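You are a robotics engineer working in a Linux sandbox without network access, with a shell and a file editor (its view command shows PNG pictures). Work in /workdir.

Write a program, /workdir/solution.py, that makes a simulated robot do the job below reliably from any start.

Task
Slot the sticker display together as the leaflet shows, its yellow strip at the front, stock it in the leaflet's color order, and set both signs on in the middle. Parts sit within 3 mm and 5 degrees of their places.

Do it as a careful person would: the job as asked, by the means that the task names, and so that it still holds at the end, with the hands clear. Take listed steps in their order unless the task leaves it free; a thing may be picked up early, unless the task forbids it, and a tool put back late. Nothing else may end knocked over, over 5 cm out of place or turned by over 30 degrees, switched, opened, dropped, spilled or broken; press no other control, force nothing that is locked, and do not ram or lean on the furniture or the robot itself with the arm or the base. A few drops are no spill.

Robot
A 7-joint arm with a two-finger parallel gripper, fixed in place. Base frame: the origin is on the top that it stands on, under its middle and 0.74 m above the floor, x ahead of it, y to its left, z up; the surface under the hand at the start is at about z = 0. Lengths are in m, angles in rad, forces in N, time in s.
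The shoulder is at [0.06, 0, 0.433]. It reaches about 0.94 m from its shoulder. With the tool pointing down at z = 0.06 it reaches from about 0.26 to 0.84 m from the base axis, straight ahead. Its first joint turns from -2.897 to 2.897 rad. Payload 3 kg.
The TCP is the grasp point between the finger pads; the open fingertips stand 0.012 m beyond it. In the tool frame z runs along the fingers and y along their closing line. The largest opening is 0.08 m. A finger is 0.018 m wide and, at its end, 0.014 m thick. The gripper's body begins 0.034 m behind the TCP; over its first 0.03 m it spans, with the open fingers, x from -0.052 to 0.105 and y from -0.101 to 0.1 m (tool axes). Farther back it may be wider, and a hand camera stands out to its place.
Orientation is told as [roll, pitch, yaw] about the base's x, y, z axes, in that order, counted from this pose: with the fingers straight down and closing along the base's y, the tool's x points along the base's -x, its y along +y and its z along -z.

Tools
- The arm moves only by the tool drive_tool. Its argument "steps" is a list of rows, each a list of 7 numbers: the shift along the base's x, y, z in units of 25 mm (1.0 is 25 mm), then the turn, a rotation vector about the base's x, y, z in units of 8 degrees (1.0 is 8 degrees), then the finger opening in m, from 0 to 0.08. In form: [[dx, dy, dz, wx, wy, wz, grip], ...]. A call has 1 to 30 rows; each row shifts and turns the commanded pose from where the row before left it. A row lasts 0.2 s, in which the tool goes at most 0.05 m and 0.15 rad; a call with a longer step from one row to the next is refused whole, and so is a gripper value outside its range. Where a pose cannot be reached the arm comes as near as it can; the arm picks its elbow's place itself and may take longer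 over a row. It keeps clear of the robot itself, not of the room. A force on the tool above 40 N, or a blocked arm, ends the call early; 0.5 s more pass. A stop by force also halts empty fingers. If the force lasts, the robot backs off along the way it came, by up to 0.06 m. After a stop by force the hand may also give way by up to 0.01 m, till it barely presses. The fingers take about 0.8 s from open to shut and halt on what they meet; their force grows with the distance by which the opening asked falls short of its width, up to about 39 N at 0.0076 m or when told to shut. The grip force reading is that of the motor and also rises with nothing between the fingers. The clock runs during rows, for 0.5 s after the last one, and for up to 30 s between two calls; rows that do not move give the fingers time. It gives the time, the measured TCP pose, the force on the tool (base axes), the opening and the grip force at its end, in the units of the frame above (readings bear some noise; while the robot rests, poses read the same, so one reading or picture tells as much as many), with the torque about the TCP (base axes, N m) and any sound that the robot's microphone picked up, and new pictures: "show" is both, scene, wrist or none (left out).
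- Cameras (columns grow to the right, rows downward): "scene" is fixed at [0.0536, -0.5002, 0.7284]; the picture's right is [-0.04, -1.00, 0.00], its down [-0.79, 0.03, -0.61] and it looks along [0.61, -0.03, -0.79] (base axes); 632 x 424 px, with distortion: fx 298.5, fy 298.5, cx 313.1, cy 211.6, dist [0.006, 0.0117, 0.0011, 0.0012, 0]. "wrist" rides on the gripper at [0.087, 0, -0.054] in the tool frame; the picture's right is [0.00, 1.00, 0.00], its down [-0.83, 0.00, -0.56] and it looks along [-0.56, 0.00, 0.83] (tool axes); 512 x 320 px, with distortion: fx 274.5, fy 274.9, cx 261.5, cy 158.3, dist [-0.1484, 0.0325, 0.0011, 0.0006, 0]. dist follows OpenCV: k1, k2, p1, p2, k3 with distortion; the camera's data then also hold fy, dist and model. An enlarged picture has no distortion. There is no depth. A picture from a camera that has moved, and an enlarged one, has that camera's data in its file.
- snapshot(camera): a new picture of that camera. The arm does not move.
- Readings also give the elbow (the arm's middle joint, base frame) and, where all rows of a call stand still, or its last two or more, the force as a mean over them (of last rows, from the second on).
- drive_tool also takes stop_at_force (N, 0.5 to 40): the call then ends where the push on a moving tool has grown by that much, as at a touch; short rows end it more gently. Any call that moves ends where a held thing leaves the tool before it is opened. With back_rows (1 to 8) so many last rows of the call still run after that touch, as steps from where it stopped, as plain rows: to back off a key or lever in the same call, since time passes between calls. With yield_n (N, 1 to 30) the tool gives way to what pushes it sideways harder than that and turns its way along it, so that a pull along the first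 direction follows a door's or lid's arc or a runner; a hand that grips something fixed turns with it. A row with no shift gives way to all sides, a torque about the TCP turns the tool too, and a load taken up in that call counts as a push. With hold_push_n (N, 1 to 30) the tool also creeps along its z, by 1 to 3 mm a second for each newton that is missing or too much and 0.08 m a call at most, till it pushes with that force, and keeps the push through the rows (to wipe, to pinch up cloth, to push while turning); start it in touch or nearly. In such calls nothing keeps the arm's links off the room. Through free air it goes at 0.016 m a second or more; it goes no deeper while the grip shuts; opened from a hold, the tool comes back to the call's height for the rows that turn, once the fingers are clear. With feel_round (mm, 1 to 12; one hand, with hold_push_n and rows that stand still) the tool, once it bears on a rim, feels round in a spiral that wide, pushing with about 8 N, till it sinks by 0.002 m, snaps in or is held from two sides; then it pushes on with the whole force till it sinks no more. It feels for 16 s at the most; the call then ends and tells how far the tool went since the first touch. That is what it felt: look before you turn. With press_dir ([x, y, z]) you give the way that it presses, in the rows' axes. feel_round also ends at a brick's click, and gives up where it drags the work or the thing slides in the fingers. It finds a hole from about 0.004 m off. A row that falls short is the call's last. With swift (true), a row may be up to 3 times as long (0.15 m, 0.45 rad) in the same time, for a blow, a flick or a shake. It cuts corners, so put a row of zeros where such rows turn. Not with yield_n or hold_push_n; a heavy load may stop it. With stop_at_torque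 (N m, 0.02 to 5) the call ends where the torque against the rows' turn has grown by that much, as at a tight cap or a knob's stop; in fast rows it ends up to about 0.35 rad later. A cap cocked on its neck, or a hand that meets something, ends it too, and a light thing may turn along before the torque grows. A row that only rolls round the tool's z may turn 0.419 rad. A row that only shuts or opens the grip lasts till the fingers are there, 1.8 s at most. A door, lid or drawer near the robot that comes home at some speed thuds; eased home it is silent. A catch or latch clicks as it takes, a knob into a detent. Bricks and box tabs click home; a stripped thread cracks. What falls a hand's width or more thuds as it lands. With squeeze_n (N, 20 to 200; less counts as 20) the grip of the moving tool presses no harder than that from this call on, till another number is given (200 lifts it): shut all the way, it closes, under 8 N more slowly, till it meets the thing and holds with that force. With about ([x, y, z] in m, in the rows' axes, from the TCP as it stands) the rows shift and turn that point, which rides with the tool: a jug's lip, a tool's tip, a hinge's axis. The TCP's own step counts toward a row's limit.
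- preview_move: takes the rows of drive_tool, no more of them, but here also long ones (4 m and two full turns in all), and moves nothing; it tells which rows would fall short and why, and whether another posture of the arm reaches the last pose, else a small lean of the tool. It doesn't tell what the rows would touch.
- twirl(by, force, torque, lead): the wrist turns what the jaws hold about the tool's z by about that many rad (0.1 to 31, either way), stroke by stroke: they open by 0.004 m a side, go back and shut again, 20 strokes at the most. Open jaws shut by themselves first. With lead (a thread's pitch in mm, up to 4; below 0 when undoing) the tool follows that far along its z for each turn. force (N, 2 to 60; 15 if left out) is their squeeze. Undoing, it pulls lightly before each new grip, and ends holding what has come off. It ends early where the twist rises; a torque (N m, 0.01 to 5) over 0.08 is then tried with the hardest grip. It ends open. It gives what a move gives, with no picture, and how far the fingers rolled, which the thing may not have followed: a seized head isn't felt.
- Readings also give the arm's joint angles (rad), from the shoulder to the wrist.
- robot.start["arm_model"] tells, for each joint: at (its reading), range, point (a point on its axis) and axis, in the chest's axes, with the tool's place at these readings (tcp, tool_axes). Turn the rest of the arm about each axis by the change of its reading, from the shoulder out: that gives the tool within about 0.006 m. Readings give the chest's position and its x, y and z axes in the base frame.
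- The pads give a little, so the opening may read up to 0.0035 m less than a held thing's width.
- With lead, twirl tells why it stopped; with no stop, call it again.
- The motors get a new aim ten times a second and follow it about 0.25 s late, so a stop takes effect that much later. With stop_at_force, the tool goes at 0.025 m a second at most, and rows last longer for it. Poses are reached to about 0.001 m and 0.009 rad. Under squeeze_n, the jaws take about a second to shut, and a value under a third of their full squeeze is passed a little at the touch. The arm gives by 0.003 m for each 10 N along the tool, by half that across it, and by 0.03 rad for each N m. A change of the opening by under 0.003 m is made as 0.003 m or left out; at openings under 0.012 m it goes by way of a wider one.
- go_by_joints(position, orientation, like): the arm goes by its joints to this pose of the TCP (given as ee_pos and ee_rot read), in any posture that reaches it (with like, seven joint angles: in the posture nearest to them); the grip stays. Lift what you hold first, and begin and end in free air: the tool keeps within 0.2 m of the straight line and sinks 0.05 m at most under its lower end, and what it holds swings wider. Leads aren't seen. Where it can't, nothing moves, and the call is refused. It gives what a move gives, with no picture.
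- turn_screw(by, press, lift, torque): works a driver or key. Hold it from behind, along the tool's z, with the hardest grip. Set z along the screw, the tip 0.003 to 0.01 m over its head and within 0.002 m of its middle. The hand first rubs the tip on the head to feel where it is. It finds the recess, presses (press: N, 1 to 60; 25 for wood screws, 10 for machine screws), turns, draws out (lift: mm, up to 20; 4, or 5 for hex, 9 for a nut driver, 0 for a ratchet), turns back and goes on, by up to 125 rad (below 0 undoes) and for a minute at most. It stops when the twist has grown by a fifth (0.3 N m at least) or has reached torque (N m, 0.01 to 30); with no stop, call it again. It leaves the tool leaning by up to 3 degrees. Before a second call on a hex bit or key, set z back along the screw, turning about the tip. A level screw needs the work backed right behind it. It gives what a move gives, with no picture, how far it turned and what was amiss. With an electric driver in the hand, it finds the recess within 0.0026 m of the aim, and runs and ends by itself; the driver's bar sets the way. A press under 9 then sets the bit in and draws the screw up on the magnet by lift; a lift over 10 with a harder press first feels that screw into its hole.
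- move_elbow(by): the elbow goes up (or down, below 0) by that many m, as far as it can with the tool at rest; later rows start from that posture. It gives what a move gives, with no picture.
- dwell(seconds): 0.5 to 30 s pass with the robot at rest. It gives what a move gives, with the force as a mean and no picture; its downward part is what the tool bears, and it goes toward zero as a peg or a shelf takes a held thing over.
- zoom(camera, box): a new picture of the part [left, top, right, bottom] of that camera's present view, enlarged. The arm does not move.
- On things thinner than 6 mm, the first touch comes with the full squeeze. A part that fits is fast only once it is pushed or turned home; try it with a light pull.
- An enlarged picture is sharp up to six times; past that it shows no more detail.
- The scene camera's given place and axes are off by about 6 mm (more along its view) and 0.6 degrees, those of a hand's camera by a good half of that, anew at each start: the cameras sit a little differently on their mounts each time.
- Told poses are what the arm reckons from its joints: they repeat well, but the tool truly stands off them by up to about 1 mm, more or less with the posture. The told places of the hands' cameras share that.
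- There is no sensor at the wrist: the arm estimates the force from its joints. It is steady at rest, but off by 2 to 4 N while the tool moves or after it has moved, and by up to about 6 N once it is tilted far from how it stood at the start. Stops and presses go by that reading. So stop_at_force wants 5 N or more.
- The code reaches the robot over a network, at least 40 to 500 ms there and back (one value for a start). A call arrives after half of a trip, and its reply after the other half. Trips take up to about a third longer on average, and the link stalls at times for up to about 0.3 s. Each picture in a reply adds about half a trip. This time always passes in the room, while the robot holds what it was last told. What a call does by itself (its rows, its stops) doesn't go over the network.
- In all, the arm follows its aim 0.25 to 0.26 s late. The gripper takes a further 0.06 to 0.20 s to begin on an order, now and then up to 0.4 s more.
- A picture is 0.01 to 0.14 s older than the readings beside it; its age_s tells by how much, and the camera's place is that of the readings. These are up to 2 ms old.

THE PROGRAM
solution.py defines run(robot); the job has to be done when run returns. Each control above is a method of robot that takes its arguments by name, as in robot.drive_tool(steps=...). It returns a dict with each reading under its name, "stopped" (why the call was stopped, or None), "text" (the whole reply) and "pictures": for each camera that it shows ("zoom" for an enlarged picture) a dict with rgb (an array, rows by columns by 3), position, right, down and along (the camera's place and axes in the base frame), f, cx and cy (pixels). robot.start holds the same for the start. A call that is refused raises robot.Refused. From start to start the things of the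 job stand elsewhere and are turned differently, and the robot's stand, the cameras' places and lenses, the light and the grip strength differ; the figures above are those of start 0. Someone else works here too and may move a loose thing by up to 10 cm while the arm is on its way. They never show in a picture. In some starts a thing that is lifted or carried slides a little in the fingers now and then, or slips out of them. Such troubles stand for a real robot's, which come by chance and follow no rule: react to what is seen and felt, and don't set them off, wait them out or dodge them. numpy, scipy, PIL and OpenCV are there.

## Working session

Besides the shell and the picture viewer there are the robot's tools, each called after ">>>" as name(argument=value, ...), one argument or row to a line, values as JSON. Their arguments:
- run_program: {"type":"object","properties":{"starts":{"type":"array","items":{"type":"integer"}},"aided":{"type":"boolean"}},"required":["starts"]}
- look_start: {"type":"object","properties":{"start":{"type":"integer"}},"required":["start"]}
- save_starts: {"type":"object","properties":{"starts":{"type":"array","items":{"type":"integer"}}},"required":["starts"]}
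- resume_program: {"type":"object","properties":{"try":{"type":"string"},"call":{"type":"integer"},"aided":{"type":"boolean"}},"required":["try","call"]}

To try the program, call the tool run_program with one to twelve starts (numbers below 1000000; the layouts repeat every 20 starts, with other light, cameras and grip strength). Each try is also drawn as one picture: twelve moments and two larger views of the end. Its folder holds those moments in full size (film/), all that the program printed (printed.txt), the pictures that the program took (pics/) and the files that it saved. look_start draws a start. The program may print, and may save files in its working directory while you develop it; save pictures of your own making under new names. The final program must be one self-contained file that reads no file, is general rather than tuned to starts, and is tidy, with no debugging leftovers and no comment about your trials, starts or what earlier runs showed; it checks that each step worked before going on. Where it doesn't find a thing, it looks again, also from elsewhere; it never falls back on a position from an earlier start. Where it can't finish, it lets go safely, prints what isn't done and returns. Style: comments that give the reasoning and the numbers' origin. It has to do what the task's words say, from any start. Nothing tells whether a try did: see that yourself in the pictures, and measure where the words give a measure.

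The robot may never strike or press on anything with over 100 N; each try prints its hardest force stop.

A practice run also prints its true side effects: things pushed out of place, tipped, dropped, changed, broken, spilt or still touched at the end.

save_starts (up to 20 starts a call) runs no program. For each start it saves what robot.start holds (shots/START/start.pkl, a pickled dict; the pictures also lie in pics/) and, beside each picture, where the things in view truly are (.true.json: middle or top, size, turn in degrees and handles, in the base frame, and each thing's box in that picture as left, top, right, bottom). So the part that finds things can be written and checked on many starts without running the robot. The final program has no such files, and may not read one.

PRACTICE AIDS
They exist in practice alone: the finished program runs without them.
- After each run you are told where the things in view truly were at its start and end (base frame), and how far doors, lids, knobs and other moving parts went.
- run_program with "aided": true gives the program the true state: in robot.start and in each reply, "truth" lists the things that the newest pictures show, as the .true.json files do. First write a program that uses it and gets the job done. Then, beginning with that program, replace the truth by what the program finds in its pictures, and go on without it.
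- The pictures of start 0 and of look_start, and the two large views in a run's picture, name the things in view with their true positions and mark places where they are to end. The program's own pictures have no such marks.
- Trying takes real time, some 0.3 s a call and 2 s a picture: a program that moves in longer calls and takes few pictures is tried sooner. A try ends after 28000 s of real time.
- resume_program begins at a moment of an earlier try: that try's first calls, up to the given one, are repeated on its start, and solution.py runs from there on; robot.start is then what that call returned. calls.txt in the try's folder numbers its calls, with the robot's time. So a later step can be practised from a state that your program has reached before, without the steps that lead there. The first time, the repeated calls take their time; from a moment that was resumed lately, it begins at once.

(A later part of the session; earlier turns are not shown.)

```bash
cd /workdir && cat src/20_kit.py src/30_vision.py
```

```text
# ----------------------------------------------------------------------------
# The kit. All sizes (mm) were measured in enlarged pictures of its parts.
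# A part's frame sits under its middle, x along it, z up. The display's frame sits on the
# middle of the base's top, x to the right and y to the back as seen from the yellow strip.
# ----------------------------------------------------------------------------

BOX_COLOURS = ("red", "orange", "yellow", "green", "teal", "blue", "purple", "pink", "brown")
BASE_HEIGHT = 18
SIDE_X = 74.55                                # the two slots
SLOT_DEPTH = 8
PEG_Y = (-2.5, 22.0)                          # low step, high step
PEG_HEIGHT = 9
RAIL_Y = (-36.75, -12.25, 12.25, 36.75)       # the sides' notches; the last takes the back panel
RISE = 24                                     # from one tier to the next
BOX_PITCH = 47


def base_shape():
    shape = Shape("wood", 9.0).block((-100, -68, -BASE_HEIGHT), (100, 68, 0))
    for x in (-SIDE_X, SIDE_X):
        shape.mark(oblong((x, 0, 0), 7.3, 101.1), EZ, "", -1)
    shape.mark(oblong((0, -59.55, 0.4), 150.1, 10.9), EZ, "", -1)
    return shape.mark(oblong((0, -59.55, 0.4), 146.9, 7.8), EZ, "yellow", 1)


def step_shape(height):
    shape = Shape("wood").block((-70.75, -11.85, 0), (70.75, 11.85, height))
    for x in (-45, 45):
        shape.mark(circle((x, 0, 0), 3.5), -EZ, "", -1).mark(circle((x, 0, height), 3.5), EZ, "", -1)
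    return shape


def side_shape():
    upper = []
    for tier, x in enumerate(RAIL_Y):
        top, floor = 30 + RISE * tier, 19 + RISE * tier if tier < 3 else 79
        upper += [(x - 8, top)] if tier else [(-50, top - 3), (-47, top)]
        upper += [(x - 4.4, top), (x - 2.9, top - 1.5), (x - 2.9, floor), (x + 2.9, floor), (x + 2.9, top - 1.5)]
    upper += [(x + 4.4, top), (47, top), (50, top - 3)]
    return Shape("mint").plate([(-50, 2), (-48, 0), (48, 0), (50, 2)], upper, 6)


def rail_shape(height):
    half = [(69.6, 0), (71.1, 1.5), (71.1, height / 2), (77.9, height / 2), (77.9, 1.5), (79.4, 0),
            (86.5, 0), (89.5, 3)]
    upper = [(-89.5, height - 3), (-86.5, height), (86.5, height), (89.5, height - 3)]
    return Shape("white").plate([(-x, z) for x, z in half[::-1]] + half, upper, 5)


def holder_shape(length):
    """The two bars between which a side or a rail stands on the mat."""
    shape = Shape("wood").solid(corners_of((-length / 2, 3.4, 0), (length / 2, 10, 10)))
    return shape.solid(corners_of((-length / 2, -10, 0), (length / 2, -3.4, 10)))


def box_shape(colour):
    shape = Shape(colour).block((-23, -8.5, 0), (23, 8.5, 64))
    for normal in (EY, -EY):
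        # The white ring lies nearer the top, so it tells which end is up.
        shape.mark(circle(8.5 * normal + 41 * EZ, 17.5, EX, EZ), normal, "white", 1)
        shape.mark(circle(8.5 * normal + 41 * EZ, 11.5, EX, EZ), normal, "")
        shape.mark(oblong(8.5 * normal + 12 * EZ, 38, 8, EX, EZ), normal, "")
    return shape


def sign_shape(colour, leg, width, height, picture):
    """A board 3 mm thick on a forked foot."""
    shape = Shape(colour, width / 36).block((-width / 2, -1.5, leg + 3), (width / 2, 1.5, height))
    shape.prism([(-4.1, 0), (-2.9, 0), (-2.9, leg), (2.9, leg), (2.9, 0), (4.1, 0), (4.1, leg + 3), (-4.1, leg + 3)],
                -15, 15, 0)
    for y0, y1, z0 in ((-4.1, -2.9, 0), (2.9, 4.1, 0), (-2.9, 2.9, leg)):
        shape.solid(corners_of((-15, y0, z0), (15, y1, leg + 3)))
    for normal in (EY, -EY):
        shape.mark(oblong(1.5 * normal + picture[0] * EZ, *picture[1:], EX, EZ), normal, "")
    return shape


PLAN_MIDDLE = np.array([151, 0, 44.7])    # the leaflet's view from above: where it is, and its scale
PLAN_SCALE = 0.45


def leaflet_shape():
    """An A3 sheet, with twelve drawings in three rows; it is read from its -y side."""
    shape = Shape("white", 36.0).block((-210, 0, 0), (210, 3, 297))
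    for x, z in itertools.product((-151, -50, 50, 151), (45, 131, 217)):
        shape.mark(oblong((x, 0, z), 70, 54, EX, EZ), -EY, "")
    shape.mark(oblong(PLAN_MIDDLE, 200 * PLAN_SCALE, 136 * PLAN_SCALE, EX, EZ), -EY, "wood", -1)
    return shape.mark(oblong(PLAN_MIDDLE, 179 * PLAN_SCALE, 84 * PLAN_SCALE, EX, EZ), -EY, "")


def mat_shape():
    return Shape("mat", 100.0).block((-380, -180, -1), (380, 180, 0))


def table_shape():
    """The wood round the mat, in the mat's frame."""
    shape = Shape("wood", 1e5)
    for side in (-1, 1):
        shape.solid(corners_of((side * 378, -2000, -2), (side * 2000, 2000, -1)))
        shape.solid(corners_of((-2000, side * 178, -2), (2000, side * 2000, -1)))
    return shape


def pedestal_shape():
    """The robot's own slab and column, in the base frame."""
    shape = Shape("black", 25.0).solid(corners_of((-215, -135, 0), (150, 225, 103)))
    return shape.solid(corners_of((-110, -90, 103), (130, 90, 300)))
# ----------------------------------------------------------------------------
# Seeing: colours give a thing's rough pose, its edges the exact one
# ----------------------------------------------------------------------------

# Each colour as the hand camera shows it in shade, in half light and in full light.
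PALETTE = {
    "mat": ((27, 39, 56), (65, 80, 101), (95, 112, 137)),
    "wood": ((52, 40, 11), (102, 82, 48), (200, 161, 114)),
    "white": ((68, 67, 62), (123, 120, 110), (215, 204, 185)),
    "mint": ((30, 58, 44), (60, 90, 73), (140, 180, 154)),
    "amber": ((88, 63, 4), (116, 85, 8), (205, 148, 36)),
    "red": ((73, 2, 4), (105, 7, 7), (193, 46, 39)),
    "orange": ((109, 56, 4), (178, 95, 21), (249, 134, 50)),
    "yellow": ((102, 87, 5), (146, 123, 12), (239, 204, 48)),
    "green": ((7, 59, 14), (30, 95, 36), (65, 151, 70)),
    "teal": ((4, 63, 60), (22, 101, 98), (39, 153, 144)),
    "blue": ((4, 32, 75), (21, 58, 118), (46, 94, 178)),
    "purple": ((38, 8, 64), (74, 39, 103), (142, 88, 180)),
    "pink": ((94, 43, 67), (141, 82, 107), (237, 141, 168)),
    "brown": ((46, 22, 4), (79, 45, 23), (120, 78, 55)),
}


def tint(rgb):
    """Two numbers for the hue and its strength, and the logarithm of the brightness."""
    r, g, b = np.moveaxis(np.asarray(rgb, np.float32) + 8, -1, 0)    # the offset calms grain in the dark
    total = r + g + b
    return np.stack([r - b, (2 * g - r - b) / 3 ** 0.5], -1) / total[..., None], np.log(total / 3)


def colour_misfit(rgb, colour):
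    """Squared distance from a colour of the palette, in units of its spread over light and shade."""
    hue, light = tint(rgb)
    hues, lights = tint(PALETTE[colour])
    expected = np.stack([np.interp(light, lights, h) for h in hues.T], -1)
    strength, way, miss = np.linalg.norm(expected, axis=-1), unit(expected), hue - expected
    grain = 0.9 / np.exp(light)
    return (((miss * way).sum(-1) / (0.02 + 0.1 * strength + grain)) ** 2
            + ((miss[..., 0] * way[..., 1] - miss[..., 1] * way[..., 0]) / (0.008 + 0.035 * strength + grain)) ** 2
            + (np.maximum(0, np.maximum(lights[0] - 0.25 - light, light - lights[2] - 0.2)) / 0.15) ** 2)


@functools.cache
def likeness_tables():
    """For 64 levels of red, green and blue: how well each colour fits, beside the best one (0 to 1)."""
    rgb = np.indices((64, 64, 64)).reshape(3, -1).T * 4 + 2
    misfits = {colour: colour_misfit(rgb, colour) for colour in PALETTE}
    best = np.minimum(np.min(list(misfits.values()), axis=0), 12)
    return {colour: (1 / (1 + np.exp(np.minimum(misfit - best - 3, 30)))).astype(np.float32)
            for colour, misfit in misfits.items()}


class Thing:
    def __init__(self, name, shape, pose=None):
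        self.name, self.shape, self.pose = name, shape, pose

    @property
    def middle(self):
        return apply(self.pose, self.shape.middle)

    def hit(self, eye, rays):
        """How far each ray from the eye goes till it enters the thing (infinity if it doesn't)."""
        eye, rays = apply(inverse(self.pose), eye), rays @ self.pose[:3, :3]

        def entry(planes, rays):
            # Shrunk a little, so that a solid does not hide its own edges.
            height, fall = planes[:, :3] @ eye + planes[:, 3] + 0.15 * MM, -planes[:, :3] @ rays.T + 1e-12
            cut = height[:, None] / fall
            first, last = np.where(fall > 0, cut, 0).max(0), np.where(fall < 0, cut, np.inf).min(0)
            return np.where(first < last, first, np.inf)

        low, high = self.shape.corners[[0, -1]]
        depth = entry(np.c_[np.r_[np.eye(3), -np.eye(3)], np.r_[-high, low]], rays)
        near = np.isfinite(depth)
        if near.any():
            depth[near] = np.min([entry(planes, rays[near]) for planes in self.shape.solids], axis=0)
        return depth


class Camera:
    """What is learnt about a camera: how it sits off its told pose, and its colour cast."""

    def __init__(self):
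        self.error = np.zeros(6)
        self.gain = np.ones(3)


class View:
    """An enlarged (so undistorted) picture."""

    def __init__(self, picture, camera, hand=None):
        self.camera, self.hand = camera, hand
        self.rgb = picture["rgb"].astype(np.float32)
        self.told = frame(picture["position"], Rotation.from_matrix(
            np.transpose([picture[key] for key in ("right", "down", "along")])).as_matrix())
        self.f, self.centre = picture["f"], np.array([picture["cx"], picture["cy"]])
        self.size = np.array(self.rgb.shape[1::-1])
        self.shadows = {}

    @property
    def pose(self):
        return self.told @ twist(self.camera.error)

    def likeness(self, colour):
        r, g, b = np.moveaxis(np.minimum(cv2.GaussianBlur(self.rgb, (0, 0), 0.6) * self.camera.gain / 4, 63)
                              .astype(np.int32), -1, 0)
        return likeness_tables()[colour][(r * 64 + g) * 64 + b]

    def project(self, points):
        q = apply(inverse(self.pose), points)
        return q[..., :2] / np.maximum(q[..., 2:], 1e-3) * self.f + self.centre

    def shows(self, pixels, border=0):
        return ((pixels >= border) & (pixels <= self.size - 1 - border)).all(-1)

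    def rays(self, pixels):
        return unit(np.c_[(pixels - self.centre) / self.f, np.ones(len(pixels))]) @ self.pose[:3, :3].T

    def on_level(self, pixels, z):
        """Where these pixels' rays come down to a height."""
        eye, rays = self.pose[:3, 3], self.rays(pixels)
        return eye + rays * ((z - eye[2]) / np.minimum(rays[:, 2], -1e-3))[:, None]

    def shadow(self, thing):
        """The distance to a thing at every other pixel, kept for as long as it stays put."""
        relative = inverse(self.pose) @ thing.pose
        if thing not in self.shadows or not np.array_equal(self.shadows[thing][0], relative):
            depth = np.full(self.size[::-1] // 2, np.inf, np.float32)
            outline = self.project(apply(thing.pose, thing.shape.corners)) / 2
            if apply(relative, thing.shape.corners)[:, 2].min() < 0:    # it reaches behind the camera
                outline = np.array([(0, 0), self.size])
            x0, y0, x1, y1 = np.clip([outline.min(0), outline.max(0) + 1], 0, self.size // 2).astype(int).ravel()
            y, x = np.mgrid[y0:y1, x0:x1].reshape(2, -1)
            depth[y, x] = thing.hit(self.pose[:3, 3], self.rays(2 * np.c_[x, y] + 0.5))
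            self.shadows[thing] = relative, depth
        return self.shadows[thing][1]


class Evidence:
    """What one view says for and against a shape at any pose, given the things known already."""

    def __init__(self, view, shape, others):
        self.view, self.shape = view, shape
        depth = np.full(view.size[::-1] // 2, 9.0, np.float32)
        taken = np.zeros(depth.shape, np.uint8)
        for other in others + ([view.hand] if view.hand else []):
            depth = np.minimum(depth, view.shadow(other))
            if shape.colour in other.shape.colours:
                taken |= np.isfinite(view.shadow(other))
        size, spread = tuple(view.size), np.ones((3, 3), np.uint8)
        self.depth = cv2.resize(cv2.erode(depth, spread), size, interpolation=cv2.INTER_NEAREST)
        taken = cv2.resize(cv2.dilate(taken, spread), size, interpolation=cv2.INTER_NEAREST) > 0
        self.votes = np.array([2 * view.likeness(colour) - 1 for colour in shape.colours])
        # Colour that a known thing accounts for speaks neither for this one nor against it.
        self.votes[0][taken] = np.minimum(self.votes[0][taken], 0)

    def weigh(self, poses, count=160):
        """For each pose, in m^2: the votes' sum, the area that is seen, the area that faces the camera,
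        and the area that is seen but says nothing."""
        view, probes = self.view, self.shape.probes
        relative = (inverse(view.pose) @ poses).astype(np.float32)
        eyes = -np.einsum("nij,ni->nj", relative[:, :3, :3], relative[:, :3, 3])
        # A few probes stand in for all, drawn by how much of the picture they take up.
        share = np.cumsum(probes.cover(eyes[::1 + len(eyes) // 8]).mean(0) + 0.02 * probes.area)
        pick = np.searchsorted(share, (np.arange(count) + 0.5) / count * share[-1])
        area = probes.cover(eyes, pick) * (share[-1] / count / np.diff(share, prepend=0)[pick])
        x, y, z = (relative[:, :3, :3] @ probes.place[pick].T + relative[:, :3, 3:]).transpose(1, 0, 2)
        z = np.maximum(z, 1e-3)
        u, v = x / z * view.f + view.centre[0] + 0.5, y / z * view.f + view.centre[1] + 0.5
        shown = (u >= 0) & (u < view.size[0]) & (v >= 0) & (v < view.size[1])
        pixel = (v * shown).astype(np.int32) * view.size[0] + (u * shown).astype(np.int32)
        seen = area * (shown & (self.depth.take(pixel) > np.sqrt(x * x + y * y + z * z) - 3 * MM))
        votes = self.votes.take(pixel + probes.paint[pick] * self.depth.size) * probes.sign[pick]
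        return np.array([(seen * votes).sum(1), seen.sum(1), area.sum(1), (seen * (votes == 0)).sum(1)])


def climb(evidence, poses, pivot, spread, rounds=12, tries=40):
    """Improves each pose by random steps, dropping the worst as it goes; returns the rest, best first.
    The spread is given along and about the pivot's axes."""
    rng = np.random.default_rng(0)
    for k in range(rounds):
        # Each step is of its own size and leaves some axes alone, or the weak axes would never settle.
        size = 0.88 ** k * 10 ** rng.uniform(-0.7, 0.2, (len(poses), tries, 1))
        steps = rng.normal(size=(len(poses), tries, 6)) * spread * size * (rng.random((len(poses), tries, 6)) < 0.45)
        steps[:, 0] = 0
        trials = (poses @ pivot)[:, None] @ twist(steps) @ inverse(pivot)
        votes = sum(e.weigh(trials.reshape(-1, 4, 4))[0] for e in evidence).reshape(len(poses), tries)
        order = np.argsort(-votes.max(1))[:max(1, len(poses) * 4 // 5)]
        poses = trials[order, votes.argmax(1)[order]]
    return poses


def edge_offsets(view, thing, others, reach):
    """Looks across the thing's visible edges for the picture's own. Returns the edge points (base frame),
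    the pixels by which each would move per metre, and the offsets found (nan where there is no edge)."""
    C = view.pose
    points, ways = apply(thing.pose, thing.shape.edges[:, 0]), thing.shape.edges[:, 1:] @ thing.pose[:3, :3].T
    rays = unit(points - C[:3, 3])
    facing = -np.einsum("nkj,nj->nk", ways[:, 1:3], rays)
    keep = np.nonzero(view.shows(view.project(points), 4) & (facing.max(1) > 0.08)
                      & (abs((ways[:, 0] * rays).sum(1)) < 0.97))[0]
    for other in {thing, view.hand, *others} - {None}:
        keep = keep[other.hit(C[:3, 3], rays[keep]) > np.linalg.norm(points[keep] - C[:3, 3], axis=1)]
    if not len(keep):
        return np.zeros((0, 3)), np.zeros((0, 3)), np.zeros(0)
    points, ways, facing = points[keep], ways[keep], facing[keep]

    q, pixels = apply(inverse(C), points), view.project(points)
    motion = (C[:3, :2].T - q[:, :2, None] / q[:, 2:, None] * C[:3, 2]) * (view.f / q[:, 2:, None])
    along = unit(np.einsum("nij,nj->ni", motion, ways[:, 0]))
    across = along[:, ::-1] * [-1, 1]
    across *= np.where(np.einsum("ni,nij,nj->n", across, motion, ways[:, 1] + ways[:, 2]) < 0, -1, 1)[:, None]
    slope = np.einsum("ni,nij->nj", across, motion)     # on the outline it points outward

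    def profile(image, offsets, aside=0):
        spots = (pixels + aside * along)[:, None] + offsets[:, None] * across[:, None]
        return cv2.remap(image, spots.astype(np.float32), None, cv2.INTER_LINEAR, borderMode=cv2.BORDER_REPLICATE)

    offsets = np.arange(-reach - 1.5, reach + 1.6, 0.5)
    rgb = sum(profile(view.rgb, offsets, aside) for aside in (-1, 0, 1)) / 3
    change = rgb[:, 4:] + rgb[:, 3:-1] - rgb[:, 1:-3] - rgb[:, :-4]
    strength, offsets = np.linalg.norm(change, axis=2), offsets[3:-3]
    strength[(slope * ways[:, 3]).sum(1)[:, None] * change.sum(2) < 0] = 0
    before, peak, after = strength[:, :-2], strength[:, 1:-1], strength[:, 2:]
    merit = (peak > before) * (peak >= after) * (peak > 16) * np.sqrt(peak) * np.exp(-(offsets / reach) ** 2)
    # On the outline, the thing's colour lies inside and seldom outside; a fold has it on both sides.
    own = view.likeness(thing.shape.colour)
    inside, outside = profile(own, offsets - 2), profile(own, offsets + 2)
    merit *= 0.2 + np.where((facing.min(1) < 0.08)[:, None], inside * (1 - 0.7 * outside), np.maximum(inside, outside))
    best = np.arange(len(points)), merit.argmax(1)
    found = offsets[best[1]] + 0.25 * (after - before)[best] / np.maximum(2 * peak - before - after, 1e-6)[best]
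    return points, slope, np.where(merit[best] > 0, found, np.nan)


def fit(group, views, others, pivot, spread, reaches=(4, 3, 2, 2), loose_camera=None, fingers=False):
    """Moves a group of things as one, till their edges lie on those in the views.

    The spread says how far it may be off, along and about the axes of the pivot (a frame in the base
    frame). With loose_camera (a spread, too) the camera's error is fitted along. Returns the share
    of the edge points that lie on an edge, and the spread that is left.
    """
    camera = views[0].camera
    poses, error = [thing.pose for thing in group], camera.error
    scale = np.r_[spread, np.zeros(6) if loose_camera is None else loose_camera] + 1e-9
    state, share, stiffness = np.zeros(12), 0.0, np.eye(12)
    for reach in reaches:
        here, rows, misses = pivot @ twist(state[:6] * scale[:6]), [], []
        for view in views:
            for thing in group + ([view.hand] if fingers else []):
                points, slope, offsets = edge_offsets(view, thing, [t for t in group + others if t is not thing], reach)
                rows.append(np.hstack([sign * part @ T[:3, :3] for sign, T in ((thing in group, here), (-1, view.pose))
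                                       for part in (slope, np.cross(points - T[:3, 3], slope))]) * scale)
                misses.append(offsets)
        J, miss = np.concatenate(rows), np.concatenate(misses)
        count, J, miss = len(miss), J[np.isfinite(miss)], miss[np.isfinite(miss)]
        step = np.zeros(12)
        for _ in range(6):
            # Neighbouring points err together, so each counts as if it were off by 2 pixels.
            weight = 0.25 / (1 + ((miss - J @ step) / max(0.4, reach / 5)) ** 2)
            stiffness = J.T @ (J * weight[:, None]) + np.eye(12)
            step = np.linalg.solve(stiffness, J.T @ (weight * miss) - state)
        state += step
        share = (abs(miss - J @ step) < 0.8).sum() / max(count, 20)
        move = pivot @ twist(state[:6] * scale[:6]) @ inverse(pivot)
        for thing, pose in zip(group, poses):
            thing.pose = move @ pose
        if loose_camera is not None:
            camera.error = error + state[6:] * scale[6:]
    return share, (np.sqrt(np.diag(np.linalg.inv(stiffness))) * scale)[:6]


def agreement(thing, views, others):
    """How well the colours bear out a thing's pose (-1 to 1), and how many times over it is seen.
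    Where it stands before something of its own colour, that counts half."""
    sums = np.array([Evidence(view, thing.shape, others).weigh(thing.pose[None], 400)[:, 0] for view in views])
    return (sums[:, 0] + 0.5 * sums[:, 3]).sum() / max(sums[:, 1].sum(), 1e-9), (sums[:, 1] / sums[:, 2]).sum()


def refine(thing, views, others, pivot, spread):
    """Brings a pose that is about right up to date, and returns its merit (agreement plus share of edges).
    The pivot is in the thing's frame. If the edges near by don't convince, colour leads the way first."""
    before, finds = thing.pose, []
    for wide in (False, True):
        if wide:
            evidence = [Evidence(view, thing.shape, others) for view in views]
            thing.pose = climb(evidence, before[None], pivot, 2.5 * np.array(spread), 16)[0]
        share, _ = fit([thing], views, others, thing.pose @ pivot, spread, (6, 4, 3, 2))
        finds.append((agreement(thing, views, others)[0] + share - 0.05 * wide, thing.pose))
        if finds[0][0] > 1.5:
            break
    merit, thing.pose = max(finds, key=lambda find: find[0])
    return merit


def guesses(evidence, stance, floor, slack, count):
    """Poses that lay some level edge of the shape along some bit of the outline of its colour."""
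    rng, shape = np.random.default_rng(0), evidence[0].shape
    places, ways = apply(stance, shape.edges[:, 0]), shape.edges[:, 1] @ stance[:3, :3].T
    level = np.nonzero((abs(ways[:, 2]) < 0.01) & ~shape.edges[:, 4].any(1))[0]
    outlines = []
    for e in evidence:
        patch = cv2.morphologyEx((e.votes[0] > 0.1).astype(np.uint8), cv2.MORPH_OPEN, np.ones((2, 2), np.uint8))
        lines = [c[:, 0] for c in cv2.findContours(patch, cv2.RETR_LIST, cv2.CHAIN_APPROX_NONE)[0] if len(c) > 24]
        chords = np.concatenate([np.c_[c, np.roll(c, 14, 0)] for c in lines] + [np.zeros((0, 4))]).reshape(-1, 2, 2)
        chords = chords[e.view.shows(chords, 2).all(1) & np.isfinite(floor(e.view.on_level(chords[:, 0], 0.03)))]
        outlines += [(e.view, chords)] if len(chords) else []
    poses = [np.zeros((0, 4, 4))]
    for view, chords in outlines:
        n = count // len(outlines)
        edge, chord = rng.choice(level, n), rng.choice(chords, n)
        underside = floor(view.on_level(chord[:, 0], 0.01 + places[edge, 2])) + rng.uniform(-slack, slack, n)
        a, b = (view.on_level(chord[:, k], np.nan_to_num(underside) + places[edge, 2]) for k in (0, 1))
        yaw = heading((b - a).T) - heading(ways[edge].T) + np.pi * rng.integers(2, size=n)
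        turned = twist(np.outer(yaw, [0, 0, 0, 0, 0, 1]))
        turned[:, :3, 3] = (a + b) / 2 - np.einsum("nij,nj->ni", turned[:, :3, :3], places[edge])
        poses.append(turned[abs(turned[:, 2, 3] - floor(turned[:, :3, 3])) <= slack] @ stance)
    return np.concatenate(poses)


def search(thing, views, others, stances, floor, slack=0.003, lean=0.0):
    """Looks for a thing that rests in one of these stances. floor(points) gives the height of its underside
    there, give or take the slack, and nan where it can't be. Returns (merit, pose) of the best find."""
    shape, finds = thing.shape, [(0.0, None)]
    evidence = [Evidence(view, shape, others) for view in views]
    for stance in stances:
        poses = guesses(evidence, stance, floor, slack, 3000)
        votes = sum(e.weigh(poses, 64)[0] for e in evidence) if len(poses) else np.zeros(0)
        order = np.argsort(-votes)
        poses = poses[order[votes[order] > 0.5 * votes.max(initial=0)]]
        x, y, _ = np.ptp(apply(stance, shape.corners), axis=0)
        spread = np.r_[0.003 + 0.05 * x, 0.003 + 0.05 * y, 0.001, lean, 0, 0.008 / max(x, y)]
        # Colour alone may favour a look-alike, so the three best places each get to show their edges.
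        for _ in range(3):
            if not len(poses) or max(merit for merit, _ in finds) > 1.5:
                break
            offsets = apply(stance @ inverse(poses[0]), poses[:, :3, :3] @ shape.middle + poses[:, :3, 3])
            here = (abs(offsets[:, :2]) < 0.015 + 0.25 * np.array([x, y])).all(1)
            watching = [e for e in evidence if e.weigh(poses[:1], 32)[1].any()]
            if watching:
                pose = climb(watching, poses[here][:10], inverse(stance), spread)[0]
                trial, showing = Thing(thing.name, shape, pose), [e.view for e in watching]
                share, _ = fit([trial], showing, others, pose @ inverse(stance), [0.003, 0.003, slack, lean + 0.004, 0.004, 0.05])
                sums = np.array([e.weigh(trial.pose[None], 400)[:, 0] for e in watching])
                lowest = apply(trial.pose, shape.corners)[:, 2].min()
                if (sums[:, 1] / sums[:, 2]).sum() > 0.4 and abs(lowest - floor(trial.middle)) < 2.3 * slack:
                    finds.append((sums[:, 0].sum() / sums[:, 1].sum() + share, trial.pose))
            poses = poses[~here]
    return max(finds, key=lambda find: find[0])
```

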